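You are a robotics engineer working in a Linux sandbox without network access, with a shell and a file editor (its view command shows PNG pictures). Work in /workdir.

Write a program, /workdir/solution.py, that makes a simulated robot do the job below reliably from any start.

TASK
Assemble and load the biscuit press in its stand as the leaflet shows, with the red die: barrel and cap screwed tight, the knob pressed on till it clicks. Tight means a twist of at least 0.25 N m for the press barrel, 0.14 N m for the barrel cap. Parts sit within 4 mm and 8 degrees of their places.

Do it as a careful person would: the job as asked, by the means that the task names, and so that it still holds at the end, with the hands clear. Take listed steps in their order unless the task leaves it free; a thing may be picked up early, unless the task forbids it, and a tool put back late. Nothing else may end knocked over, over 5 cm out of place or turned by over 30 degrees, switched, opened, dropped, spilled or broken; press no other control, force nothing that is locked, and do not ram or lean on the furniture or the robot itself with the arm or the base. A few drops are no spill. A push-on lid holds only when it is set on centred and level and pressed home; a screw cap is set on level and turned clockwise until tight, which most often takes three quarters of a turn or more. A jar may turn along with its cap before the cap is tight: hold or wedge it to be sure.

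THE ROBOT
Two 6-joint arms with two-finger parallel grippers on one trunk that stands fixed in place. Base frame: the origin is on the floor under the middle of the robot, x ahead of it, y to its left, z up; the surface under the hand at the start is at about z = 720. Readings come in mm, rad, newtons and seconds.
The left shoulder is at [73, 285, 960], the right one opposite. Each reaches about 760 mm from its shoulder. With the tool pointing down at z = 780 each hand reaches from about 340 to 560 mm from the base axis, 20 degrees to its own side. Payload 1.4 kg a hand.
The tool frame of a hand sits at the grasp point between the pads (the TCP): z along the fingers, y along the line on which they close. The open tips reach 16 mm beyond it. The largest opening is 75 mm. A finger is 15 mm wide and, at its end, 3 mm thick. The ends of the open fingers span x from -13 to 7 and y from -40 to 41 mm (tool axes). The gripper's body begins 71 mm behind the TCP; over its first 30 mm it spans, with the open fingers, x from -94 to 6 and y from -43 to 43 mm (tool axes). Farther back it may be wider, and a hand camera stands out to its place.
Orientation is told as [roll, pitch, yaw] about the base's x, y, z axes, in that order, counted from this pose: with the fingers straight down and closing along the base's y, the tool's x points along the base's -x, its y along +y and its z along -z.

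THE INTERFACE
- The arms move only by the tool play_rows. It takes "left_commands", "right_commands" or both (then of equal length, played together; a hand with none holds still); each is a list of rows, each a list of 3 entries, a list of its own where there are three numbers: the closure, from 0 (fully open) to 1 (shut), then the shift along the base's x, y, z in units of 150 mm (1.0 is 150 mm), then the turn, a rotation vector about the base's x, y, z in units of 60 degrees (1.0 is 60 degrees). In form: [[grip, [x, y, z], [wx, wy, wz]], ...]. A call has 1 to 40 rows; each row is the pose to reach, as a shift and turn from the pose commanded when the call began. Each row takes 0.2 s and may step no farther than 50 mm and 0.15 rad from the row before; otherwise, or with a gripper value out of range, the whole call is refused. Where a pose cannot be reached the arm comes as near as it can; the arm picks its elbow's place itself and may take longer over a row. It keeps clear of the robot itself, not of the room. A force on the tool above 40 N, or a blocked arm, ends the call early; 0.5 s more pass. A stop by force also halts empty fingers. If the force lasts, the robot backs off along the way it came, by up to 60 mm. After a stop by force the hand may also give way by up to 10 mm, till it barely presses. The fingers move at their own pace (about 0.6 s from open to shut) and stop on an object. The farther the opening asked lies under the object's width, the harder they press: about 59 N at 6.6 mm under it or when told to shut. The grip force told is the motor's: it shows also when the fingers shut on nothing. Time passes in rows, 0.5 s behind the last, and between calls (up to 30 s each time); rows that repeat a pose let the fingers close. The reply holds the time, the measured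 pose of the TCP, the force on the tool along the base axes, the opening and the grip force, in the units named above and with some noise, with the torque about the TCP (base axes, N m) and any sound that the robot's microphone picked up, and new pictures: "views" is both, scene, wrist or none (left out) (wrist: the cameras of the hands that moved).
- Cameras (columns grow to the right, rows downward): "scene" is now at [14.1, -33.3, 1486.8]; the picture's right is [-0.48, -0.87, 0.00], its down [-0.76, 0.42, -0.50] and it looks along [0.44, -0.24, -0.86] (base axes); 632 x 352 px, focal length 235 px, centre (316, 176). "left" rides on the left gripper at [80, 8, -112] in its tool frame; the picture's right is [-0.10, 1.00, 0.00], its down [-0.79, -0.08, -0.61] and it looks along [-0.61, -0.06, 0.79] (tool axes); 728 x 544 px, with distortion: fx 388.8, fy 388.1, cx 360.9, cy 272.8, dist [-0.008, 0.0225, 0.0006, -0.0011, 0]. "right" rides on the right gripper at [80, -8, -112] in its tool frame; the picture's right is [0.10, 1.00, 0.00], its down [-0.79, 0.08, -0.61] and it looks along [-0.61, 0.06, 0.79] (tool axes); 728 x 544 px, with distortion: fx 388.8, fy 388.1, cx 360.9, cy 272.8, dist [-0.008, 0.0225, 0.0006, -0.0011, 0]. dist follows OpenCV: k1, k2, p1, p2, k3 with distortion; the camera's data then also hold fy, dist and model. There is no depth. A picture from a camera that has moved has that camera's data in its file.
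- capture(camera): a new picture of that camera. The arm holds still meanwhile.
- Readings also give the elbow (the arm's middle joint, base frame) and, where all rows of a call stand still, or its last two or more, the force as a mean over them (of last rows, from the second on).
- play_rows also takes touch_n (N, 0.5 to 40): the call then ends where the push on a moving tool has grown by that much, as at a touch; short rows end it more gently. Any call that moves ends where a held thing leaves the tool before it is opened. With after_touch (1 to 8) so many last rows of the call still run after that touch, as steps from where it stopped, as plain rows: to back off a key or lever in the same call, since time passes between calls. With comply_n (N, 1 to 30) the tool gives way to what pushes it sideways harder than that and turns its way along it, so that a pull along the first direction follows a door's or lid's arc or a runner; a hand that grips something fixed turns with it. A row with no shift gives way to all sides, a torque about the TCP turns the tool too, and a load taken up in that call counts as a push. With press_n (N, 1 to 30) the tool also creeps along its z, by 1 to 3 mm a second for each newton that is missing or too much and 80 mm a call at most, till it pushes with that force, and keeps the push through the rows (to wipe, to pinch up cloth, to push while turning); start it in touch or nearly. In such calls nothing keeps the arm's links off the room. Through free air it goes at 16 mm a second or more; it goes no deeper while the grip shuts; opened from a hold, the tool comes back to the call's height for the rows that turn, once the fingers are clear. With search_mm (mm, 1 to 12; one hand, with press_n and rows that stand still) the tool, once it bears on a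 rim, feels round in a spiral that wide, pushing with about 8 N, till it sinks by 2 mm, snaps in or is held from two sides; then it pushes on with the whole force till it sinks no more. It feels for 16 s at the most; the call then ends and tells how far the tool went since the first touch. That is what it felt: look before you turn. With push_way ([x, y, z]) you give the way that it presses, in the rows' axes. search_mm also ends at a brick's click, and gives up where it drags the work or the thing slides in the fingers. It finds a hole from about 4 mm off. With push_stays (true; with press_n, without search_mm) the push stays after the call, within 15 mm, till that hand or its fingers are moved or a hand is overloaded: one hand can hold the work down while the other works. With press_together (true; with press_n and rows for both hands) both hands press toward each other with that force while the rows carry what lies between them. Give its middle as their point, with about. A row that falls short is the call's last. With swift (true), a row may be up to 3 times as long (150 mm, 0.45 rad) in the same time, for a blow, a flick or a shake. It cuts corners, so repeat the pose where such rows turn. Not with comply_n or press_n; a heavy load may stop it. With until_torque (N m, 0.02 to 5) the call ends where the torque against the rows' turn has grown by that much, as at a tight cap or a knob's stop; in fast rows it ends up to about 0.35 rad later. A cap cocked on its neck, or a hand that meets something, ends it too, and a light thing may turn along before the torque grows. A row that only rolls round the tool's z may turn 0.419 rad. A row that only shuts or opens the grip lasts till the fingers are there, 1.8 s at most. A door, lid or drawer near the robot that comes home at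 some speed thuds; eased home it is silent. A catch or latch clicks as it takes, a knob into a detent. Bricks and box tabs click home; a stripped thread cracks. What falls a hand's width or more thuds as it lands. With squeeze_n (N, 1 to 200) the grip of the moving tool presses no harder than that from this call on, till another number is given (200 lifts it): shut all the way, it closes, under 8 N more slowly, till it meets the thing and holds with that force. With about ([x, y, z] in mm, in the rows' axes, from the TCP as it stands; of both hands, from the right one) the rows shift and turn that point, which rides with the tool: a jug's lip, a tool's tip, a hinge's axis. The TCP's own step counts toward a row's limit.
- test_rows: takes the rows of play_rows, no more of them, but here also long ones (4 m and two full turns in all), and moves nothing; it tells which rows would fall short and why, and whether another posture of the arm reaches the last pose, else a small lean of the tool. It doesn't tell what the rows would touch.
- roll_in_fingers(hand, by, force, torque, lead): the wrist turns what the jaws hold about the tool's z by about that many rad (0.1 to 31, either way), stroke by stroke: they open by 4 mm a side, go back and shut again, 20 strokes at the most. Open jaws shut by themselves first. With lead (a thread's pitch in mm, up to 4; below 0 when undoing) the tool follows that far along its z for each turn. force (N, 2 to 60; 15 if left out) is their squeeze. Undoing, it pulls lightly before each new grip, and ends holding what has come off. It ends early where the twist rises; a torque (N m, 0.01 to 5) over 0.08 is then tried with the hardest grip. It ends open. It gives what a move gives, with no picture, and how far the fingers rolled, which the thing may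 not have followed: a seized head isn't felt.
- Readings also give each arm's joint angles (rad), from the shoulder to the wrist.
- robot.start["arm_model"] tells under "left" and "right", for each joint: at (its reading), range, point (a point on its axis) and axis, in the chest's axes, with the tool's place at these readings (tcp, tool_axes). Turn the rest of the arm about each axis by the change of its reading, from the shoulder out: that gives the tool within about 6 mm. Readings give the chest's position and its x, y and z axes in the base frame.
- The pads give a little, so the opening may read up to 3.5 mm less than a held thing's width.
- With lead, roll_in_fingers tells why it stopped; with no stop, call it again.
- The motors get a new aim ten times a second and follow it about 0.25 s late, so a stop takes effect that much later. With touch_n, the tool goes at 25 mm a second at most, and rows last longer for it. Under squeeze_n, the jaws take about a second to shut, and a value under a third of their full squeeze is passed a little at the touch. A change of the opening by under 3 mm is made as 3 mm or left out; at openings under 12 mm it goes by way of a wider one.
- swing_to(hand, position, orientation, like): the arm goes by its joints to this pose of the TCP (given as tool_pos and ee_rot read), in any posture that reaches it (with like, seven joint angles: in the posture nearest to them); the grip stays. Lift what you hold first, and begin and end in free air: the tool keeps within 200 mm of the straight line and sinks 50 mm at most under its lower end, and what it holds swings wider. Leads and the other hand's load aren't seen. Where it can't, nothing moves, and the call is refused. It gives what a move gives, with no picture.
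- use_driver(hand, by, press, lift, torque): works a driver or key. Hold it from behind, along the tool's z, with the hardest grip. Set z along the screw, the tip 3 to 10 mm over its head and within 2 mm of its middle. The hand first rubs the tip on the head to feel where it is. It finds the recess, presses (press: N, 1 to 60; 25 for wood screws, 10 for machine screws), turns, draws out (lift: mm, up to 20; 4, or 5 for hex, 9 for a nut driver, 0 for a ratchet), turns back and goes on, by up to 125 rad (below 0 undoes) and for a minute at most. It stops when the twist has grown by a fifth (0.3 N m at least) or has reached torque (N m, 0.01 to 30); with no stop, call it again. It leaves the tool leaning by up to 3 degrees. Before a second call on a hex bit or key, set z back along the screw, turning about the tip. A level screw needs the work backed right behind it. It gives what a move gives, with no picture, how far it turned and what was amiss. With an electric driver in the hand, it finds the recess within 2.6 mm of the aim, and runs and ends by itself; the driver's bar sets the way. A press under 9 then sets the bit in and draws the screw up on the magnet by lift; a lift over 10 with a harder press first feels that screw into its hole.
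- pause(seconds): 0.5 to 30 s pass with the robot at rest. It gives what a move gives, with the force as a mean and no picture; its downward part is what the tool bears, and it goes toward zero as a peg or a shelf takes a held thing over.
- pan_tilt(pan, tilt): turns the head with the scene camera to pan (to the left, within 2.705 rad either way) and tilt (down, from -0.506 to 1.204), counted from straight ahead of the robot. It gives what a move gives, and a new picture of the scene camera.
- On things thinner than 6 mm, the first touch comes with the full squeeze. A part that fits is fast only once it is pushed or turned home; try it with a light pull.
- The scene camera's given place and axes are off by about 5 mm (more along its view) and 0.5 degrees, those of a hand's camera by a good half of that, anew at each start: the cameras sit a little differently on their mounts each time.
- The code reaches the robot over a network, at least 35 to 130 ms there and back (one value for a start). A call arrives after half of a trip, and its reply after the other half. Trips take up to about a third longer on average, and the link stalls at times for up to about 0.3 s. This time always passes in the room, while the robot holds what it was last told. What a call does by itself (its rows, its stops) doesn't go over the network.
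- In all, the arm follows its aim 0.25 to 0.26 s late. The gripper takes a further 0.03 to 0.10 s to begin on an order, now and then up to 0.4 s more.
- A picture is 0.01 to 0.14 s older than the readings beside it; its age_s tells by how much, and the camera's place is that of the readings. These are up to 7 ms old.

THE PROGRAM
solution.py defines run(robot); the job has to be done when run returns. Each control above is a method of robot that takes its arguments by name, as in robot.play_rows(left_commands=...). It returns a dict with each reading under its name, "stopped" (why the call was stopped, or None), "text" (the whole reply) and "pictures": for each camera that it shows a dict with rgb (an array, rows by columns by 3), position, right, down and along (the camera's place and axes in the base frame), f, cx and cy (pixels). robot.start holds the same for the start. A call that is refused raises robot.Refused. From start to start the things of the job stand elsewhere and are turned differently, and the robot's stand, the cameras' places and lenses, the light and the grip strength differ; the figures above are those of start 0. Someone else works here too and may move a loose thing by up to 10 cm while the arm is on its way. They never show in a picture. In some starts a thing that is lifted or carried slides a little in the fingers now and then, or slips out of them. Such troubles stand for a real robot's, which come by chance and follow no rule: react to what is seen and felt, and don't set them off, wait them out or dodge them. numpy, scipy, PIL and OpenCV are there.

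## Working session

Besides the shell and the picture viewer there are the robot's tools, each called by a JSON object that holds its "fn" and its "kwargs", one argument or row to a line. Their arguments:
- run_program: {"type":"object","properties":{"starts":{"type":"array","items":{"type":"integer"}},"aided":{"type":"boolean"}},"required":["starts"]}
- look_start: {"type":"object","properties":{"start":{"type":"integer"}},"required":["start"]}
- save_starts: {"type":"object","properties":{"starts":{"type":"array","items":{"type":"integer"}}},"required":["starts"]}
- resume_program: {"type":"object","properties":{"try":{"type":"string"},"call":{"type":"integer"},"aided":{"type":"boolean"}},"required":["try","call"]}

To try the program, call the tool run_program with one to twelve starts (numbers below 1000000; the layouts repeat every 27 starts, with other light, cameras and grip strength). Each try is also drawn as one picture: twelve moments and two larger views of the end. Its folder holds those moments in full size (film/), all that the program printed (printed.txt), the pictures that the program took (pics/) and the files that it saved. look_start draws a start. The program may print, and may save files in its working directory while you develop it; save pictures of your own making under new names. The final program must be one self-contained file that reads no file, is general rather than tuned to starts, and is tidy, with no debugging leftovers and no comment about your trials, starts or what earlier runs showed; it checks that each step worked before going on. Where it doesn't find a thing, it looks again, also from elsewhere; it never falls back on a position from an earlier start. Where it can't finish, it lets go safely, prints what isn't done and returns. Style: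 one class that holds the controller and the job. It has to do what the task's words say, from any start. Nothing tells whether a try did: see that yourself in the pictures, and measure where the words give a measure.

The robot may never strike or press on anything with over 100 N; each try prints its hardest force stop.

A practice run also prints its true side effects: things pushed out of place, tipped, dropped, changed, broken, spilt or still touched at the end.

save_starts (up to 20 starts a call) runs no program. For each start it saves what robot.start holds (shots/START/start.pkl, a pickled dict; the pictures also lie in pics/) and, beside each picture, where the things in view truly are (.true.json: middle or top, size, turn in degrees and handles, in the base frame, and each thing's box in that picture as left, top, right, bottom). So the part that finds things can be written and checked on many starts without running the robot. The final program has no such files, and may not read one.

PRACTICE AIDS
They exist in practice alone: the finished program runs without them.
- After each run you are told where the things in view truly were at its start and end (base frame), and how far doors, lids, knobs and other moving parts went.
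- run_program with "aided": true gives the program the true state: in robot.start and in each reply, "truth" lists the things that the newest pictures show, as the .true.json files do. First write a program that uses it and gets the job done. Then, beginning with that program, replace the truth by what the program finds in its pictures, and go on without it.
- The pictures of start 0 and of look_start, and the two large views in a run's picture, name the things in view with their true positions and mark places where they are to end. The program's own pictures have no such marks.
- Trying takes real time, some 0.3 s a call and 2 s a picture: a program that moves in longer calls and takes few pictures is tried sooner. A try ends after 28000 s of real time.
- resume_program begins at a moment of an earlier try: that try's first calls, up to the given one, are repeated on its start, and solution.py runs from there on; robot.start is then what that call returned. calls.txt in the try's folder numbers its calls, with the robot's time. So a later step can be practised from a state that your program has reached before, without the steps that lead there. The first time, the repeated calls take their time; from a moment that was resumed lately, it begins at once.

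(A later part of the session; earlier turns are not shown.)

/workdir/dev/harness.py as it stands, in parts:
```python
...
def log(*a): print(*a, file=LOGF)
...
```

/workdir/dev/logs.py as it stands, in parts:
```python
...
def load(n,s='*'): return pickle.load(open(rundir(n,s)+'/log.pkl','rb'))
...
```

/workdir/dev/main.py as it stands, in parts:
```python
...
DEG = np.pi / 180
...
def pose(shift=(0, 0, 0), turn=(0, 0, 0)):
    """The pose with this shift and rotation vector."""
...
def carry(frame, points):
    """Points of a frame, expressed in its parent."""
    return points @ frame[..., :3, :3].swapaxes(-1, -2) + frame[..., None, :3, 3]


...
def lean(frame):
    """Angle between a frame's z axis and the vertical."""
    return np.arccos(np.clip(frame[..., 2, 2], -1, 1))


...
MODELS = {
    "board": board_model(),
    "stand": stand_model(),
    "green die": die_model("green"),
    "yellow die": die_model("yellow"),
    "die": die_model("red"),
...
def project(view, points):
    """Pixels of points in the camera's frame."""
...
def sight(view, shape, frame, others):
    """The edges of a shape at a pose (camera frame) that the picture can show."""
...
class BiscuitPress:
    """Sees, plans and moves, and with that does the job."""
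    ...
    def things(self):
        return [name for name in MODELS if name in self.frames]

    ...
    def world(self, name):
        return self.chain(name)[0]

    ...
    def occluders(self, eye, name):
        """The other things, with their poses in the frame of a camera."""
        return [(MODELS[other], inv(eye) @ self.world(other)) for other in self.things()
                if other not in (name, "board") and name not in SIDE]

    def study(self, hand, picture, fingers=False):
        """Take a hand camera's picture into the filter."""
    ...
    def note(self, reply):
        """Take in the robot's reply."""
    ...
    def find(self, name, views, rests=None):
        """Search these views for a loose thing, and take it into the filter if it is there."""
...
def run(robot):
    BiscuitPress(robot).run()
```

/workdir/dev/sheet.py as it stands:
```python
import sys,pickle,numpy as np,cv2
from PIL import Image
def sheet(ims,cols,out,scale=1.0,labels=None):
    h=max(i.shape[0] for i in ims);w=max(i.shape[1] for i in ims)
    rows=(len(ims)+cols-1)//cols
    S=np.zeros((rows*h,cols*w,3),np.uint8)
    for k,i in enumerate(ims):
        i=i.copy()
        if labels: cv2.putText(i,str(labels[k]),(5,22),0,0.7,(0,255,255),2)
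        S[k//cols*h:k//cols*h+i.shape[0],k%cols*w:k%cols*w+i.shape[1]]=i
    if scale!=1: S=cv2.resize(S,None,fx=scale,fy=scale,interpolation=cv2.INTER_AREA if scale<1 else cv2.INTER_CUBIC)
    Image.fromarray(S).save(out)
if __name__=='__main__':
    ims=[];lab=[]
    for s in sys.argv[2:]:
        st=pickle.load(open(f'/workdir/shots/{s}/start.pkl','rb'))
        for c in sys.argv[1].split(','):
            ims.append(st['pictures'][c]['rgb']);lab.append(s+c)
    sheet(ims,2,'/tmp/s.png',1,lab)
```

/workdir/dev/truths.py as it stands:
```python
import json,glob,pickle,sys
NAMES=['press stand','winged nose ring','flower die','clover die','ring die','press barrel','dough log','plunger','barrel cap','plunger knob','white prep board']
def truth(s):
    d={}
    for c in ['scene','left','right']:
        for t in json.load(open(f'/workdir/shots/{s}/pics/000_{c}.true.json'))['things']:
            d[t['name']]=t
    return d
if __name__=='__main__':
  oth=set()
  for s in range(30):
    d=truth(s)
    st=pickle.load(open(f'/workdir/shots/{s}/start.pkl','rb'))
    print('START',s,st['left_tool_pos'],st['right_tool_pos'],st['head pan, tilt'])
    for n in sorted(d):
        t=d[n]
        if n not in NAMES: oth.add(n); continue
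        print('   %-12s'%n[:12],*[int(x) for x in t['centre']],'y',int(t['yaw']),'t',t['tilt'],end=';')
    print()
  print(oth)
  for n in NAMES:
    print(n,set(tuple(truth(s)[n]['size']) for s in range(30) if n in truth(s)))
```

```bash
cd /workdir; cat runs/009_start10/out.txt; cat > dev/rl.py <<'E'
"load harness logs"
import sys,pickle,glob,time,copy;sys.path.insert(0,'/workdir/dev')
from main import *
from PIL import Image
from truths import truth
from sheet import sheet
np.set_printoptions(precision=1,suppress=True,linewidth=220)
TN={'stand':'press stand','ring':'winged nose ring','die':'flower die','green die':'clover die','yellow die':'ring die','barrel':'press barrel','dough':'dough log','plunger':'plunger','cap':'barrel cap','knob':'plunger knob','board':'white prep board'}
def dirs(n,s='*'): return sorted(glob.glob(f'/workdir/runs/{int(n):03d}_start{s}'),key=lambda d:int(d.split('start')[-1]))
class Run:
    def __init__(s,d,start=None):
        if start is not None: d=dirs(d,start)[0]
        s.d=d;s.start=int(d.split('start')[-1].split('_')[0]);s.calls,s.snaps=pickle.load(open(d+'/log.pkl','rb'))
        s.files=sorted(f for f in glob.glob(d+'/pics/*.png') if not f.split('/')[-1].startswith('000'))
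        s.pn={};k=0
        for i,c in enumerate(s.calls):
            for cam in (c[2]['pictures'] if i else ()): s.pn[i,cam]=s.files[k];assert s.files[k].endswith(cam+'.png');k+=1
    def pic(s,n,cam): return {**s.calls[n][2]['pictures'][cam],'rgb':np.array(Image.open(s.pn[n,cam]).convert('RGB'))}
    def bot(s,n,kind='study'):
        k,n,a,st=[x for x in s.snaps if x[0]==kind and x[1]==n][0];b=BiscuitPress.__new__(BiscuitPress);b.__dict__.update(copy.deepcopy(st));b.reply=s.calls[n][2];b.views=[];return b,a
    def looks(s): return [(x[1],x[2][0]) for x in s.snaps if x[0]=='study']
    def restudy(s,n):
        b,(h,f)=s.bot(n);v=b.study(h,s.pic(n,h),f);return b,v
def overlay(b,v,rgb,names=None,crop=None):
    im=(255*(rgb/255.)**0.8).astype(np.uint8);eye=b.world('board')@v.eye
    for n in names or b.things():
        p,_=sight(v,MODELS[n],inv(eye)@b.world(n),b.occluders(eye,n));r=v.seen.get(n)
        for u in project(v,carry(inv(eye)@b.world(n),p))[::1]: cv2.circle(im,tuple((u*16).round().astype(int)),10,(0,220,0) if r is None or r.good else (255,0,255),-1,cv2.LINE_AA,4)
    return np.ascontiguousarray(im[::-1,::-1])
def show(run,ns,cols=2,over=True,scale=1.0):
    ims=[]
    for n in ns:
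        b,(h,eye)=run.bot(n,'studied');b0,v=run.restudy(n);v.eye=eye;rgb=run.pic(n,h)['rgb']
        ims.append(overlay(b,v,rgb) if over else np.ascontiguousarray(rgb[::-1,::-1]))
    sheet(ims,cols,'/tmp/s.png',scale,ns)
def terr(b,s,n):
    T=truth(s%27);B=T['white prep board'];Bp=pose([*B['centre'][:2],730],Z*B['yaw']*DEG)
    f=inv(b.world('board'))@b.world(n);sk=carry(f,MODELS[n].skin);c=carry(f,MODELS[n].centre[None])[0]
    return c-carry(inv(Bp),np.array([T[TN[n]]['centre']]))[0],lean(f)/DEG-T[TN[n]]['tilt']
E
cat > dev/t_find.py <<'E'
from rl import *
for d in [d for n in sys.argv[1].split(',') for d in dirs(n)]:
    if len(sys.argv)>2 and d.split('start')[-1] not in sys.argv[2].split(','): continue
    r=Run(d);L=r.looks()[:10];b,_=r.bot(L[0][0]);b.views=[];prev=L[0][0]
    for n,h in L:
        for i in range(prev,n+1): b.note(r.calls[i][2])
        prev=n;b.study(h,r.pic(n,h),r.bot(n)[1][1])
    out=[];t=time.time();V=BiscuitPress.verify
    for name in MODELS:
        if name in b.frames: continue
        sc=[];b.verify=lambda *a:(sc.append(V(b,*a)),sc[-1])[1]
        ok=b.find(name,b.views,MODELS[name].rests[:2] if name in('barrel','dough') else None)
        sc.sort(key=lambda x:-x[0]);c=lambda f:carry(f,MODELS[name].centre[None])[0]
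        second=next((x[0] for x in sc if norm(c(x[1])-c(sc[0][1]))>8 or x[1][:3,2]@sc[0][1][:3,2]<0),0)
        e=terr(b,r.start,name) if ok else None
        out.append('%s %.2f/%.2f'%(name.replace(' die',''),sc[0][0] if sc else 0,second)+(' MISSING' if not ok else ' BAD %s %.0f'%e if norm(e[0])>5 or abs(e[1])>6 else ''))
    print(r.start,'%.0fs'%(time.time()-t),' | '.join(out),flush=True)
E
export OMP_NUM_THREADS=1 OPENBLAS_NUM_THREADS=1; python dev/t_find.py 9
```

```text
#0 t0 survey
#3 t5 find stand 1 views -> True 1.6s
   #5 look left left:0.90/3 stand:0.81/1 board:0.77/1
   #7 look left left:0.91/0 stand:0.75/2 board:0.72/1
   #9 look left stand:0.79/5 board:0.81/1
   #11 look left stand:0.89/6 board:0.89/5
   #13 look left board:0.84/2
   #16 look right right:0.88/3 stand:0.60/2 board:0.66/2
   #18 look right right:0.91/0 stand:0.62/1 board:0.84/8
   #20 look right stand:0.58/10 board:0.77/2
   #22 look right stand:0.72/7 board:0.83/7
   #24 look right stand:0.76/3 board:0.83/3
#24 t48 find green die 10 views None -> True 3.8s
#24 t48 find yellow die 10 views None -> True 3.3s
#24 t48 find die 10 views None -> True 2.6s
#24 t48 find knob 10 views None -> True 2.0s
#24 t48 find dough 10 views (0,90) -> True 15.4s
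#24 t48 find cap 10 views None -> True 5.1s
#24 t48 find barrel 10 views (0,90) -> True 32.7s
#24 t48 find ring 10 views None -> True 13.1s
#24 t48 find plunger 10 views None -> True 1.5s
end board None [446.9  -1.2 724.6]<0 [446.9  -1.2 730. ]<0
end stand board [361.9 -18.1 743.9]<0 [ 17.3 -84.9  -0.3]<0
end green die board [454.6 269.4 733.6]<0 [-270.6    6.4   -0.7]<0
end yellow die board [533.8 239.3 733.8]<0 [-240.9   85.8   -0.6]<0
end die board [335.3 314.  733.5]<0 [-314.6 -113.1   -0.8]<0
end knob board [ 473.4 -152.5  744.1]<0 [151.2  27.2  -0.2]<0
end dough board [ 635.3 -240.8  738. ]<91 [236.9 225.    8.7]<91
end cap board [540.5  10.6 739.2]<0 [-12.2  93.6  -0.2]<0
end barrel board [ 605.5 -141.1  749.7]<82 [122.9 205.9  12.5]<82
end ring board [378.9 208.3 742.1]<0 [-209.1  -69.    -0.2]<0
end plunger board [ 395.1 -214.5  763. ]<0 [213.5 -50.7  -0.3]<0
1 27s green 0.85/0.00 | yellow 0.90/0.52 | die 0.88/0.59 | knob 0.79/0.77 | dough 0.84/0.64 | cap 0.78/0.42 | barrel 0.67/0.34 | ring 0.68/0.63 | plunger 0.69/0.26
4 26s green 0.85/0.00 | yellow 0.91/0.63 | die 0.84/0.72 | knob 0.78/0.00 | dough 0.87/0.61 | cap 0.74/0.48 | barrel 0.60/0.50 | ring 0.71/0.43 | plunger 0.63/0.16
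10 27s green 0.85/0.00 BAD [-5.6  1.4 -0.4] 0 | yellow 0.88/0.51 | die 0.86/0.34 | knob 0.83/0.00 | dough 0.85/0.83 | cap 0.82/0.57 | barrel 0.65/0.63 BAD [ 4.2  3.3 -4.3] 4 | ring 0.77/0.00 | plunger 0.73/0.19
15 28s green 0.85/0.00 | yellow 0.92/0.43 | die 0.81/0.79 BAD [ 6.8 -0.8  4.5] -2 | knob 0.82/0.70 | dough 0.89/0.61 | cap 0.81/0.42 | barrel 0.73/0.62 | ring 0.73/0.50 | plunger 0.69/0.22
19 27s green 0.87/0.00 | yellow 0.89/0.32 | die 0.88/0.34 BAD [-5.5  1.2 -0.3] 0 | knob 0.84/0.00 BAD [-1.   0.7  2.3] 18 | dough 0.84/0.49 | cap 0.84/0.68 | barrel 0.62/0.49 BAD [-1.7  4.9 -2.6] 1 | ring 0.76/0.71 BAD [-41.2 -12.9   0.5] 25 | plunger 0.68/0.18
22 27s green 0.84/0.37 | yellow 0.91/0.40 | die 0.83/0.43 | knob 0.86/0.72 | dough 0.86/0.51 | cap 0.67/0.65 BAD [ 1.4 -0.1 -4.9] 8 | barrel 0.76/0.38 | ring 0.64/0.00 | plunger 0.71/0.66
```

```bash
cd /workdir; export OMP_NUM_THREADS=1 OPENBLAS_NUM_THREADS=1; cat > /tmp/a.py <<'E'
import sys;sys.path.insert(0,'/workdir/dev')
from rl import *
r=Run(9,19);show(r,[5,7,9,11,13,16,20,22,24],3,scale=0.8)
E
python /tmp/a.py
```

```text
(no output)
```

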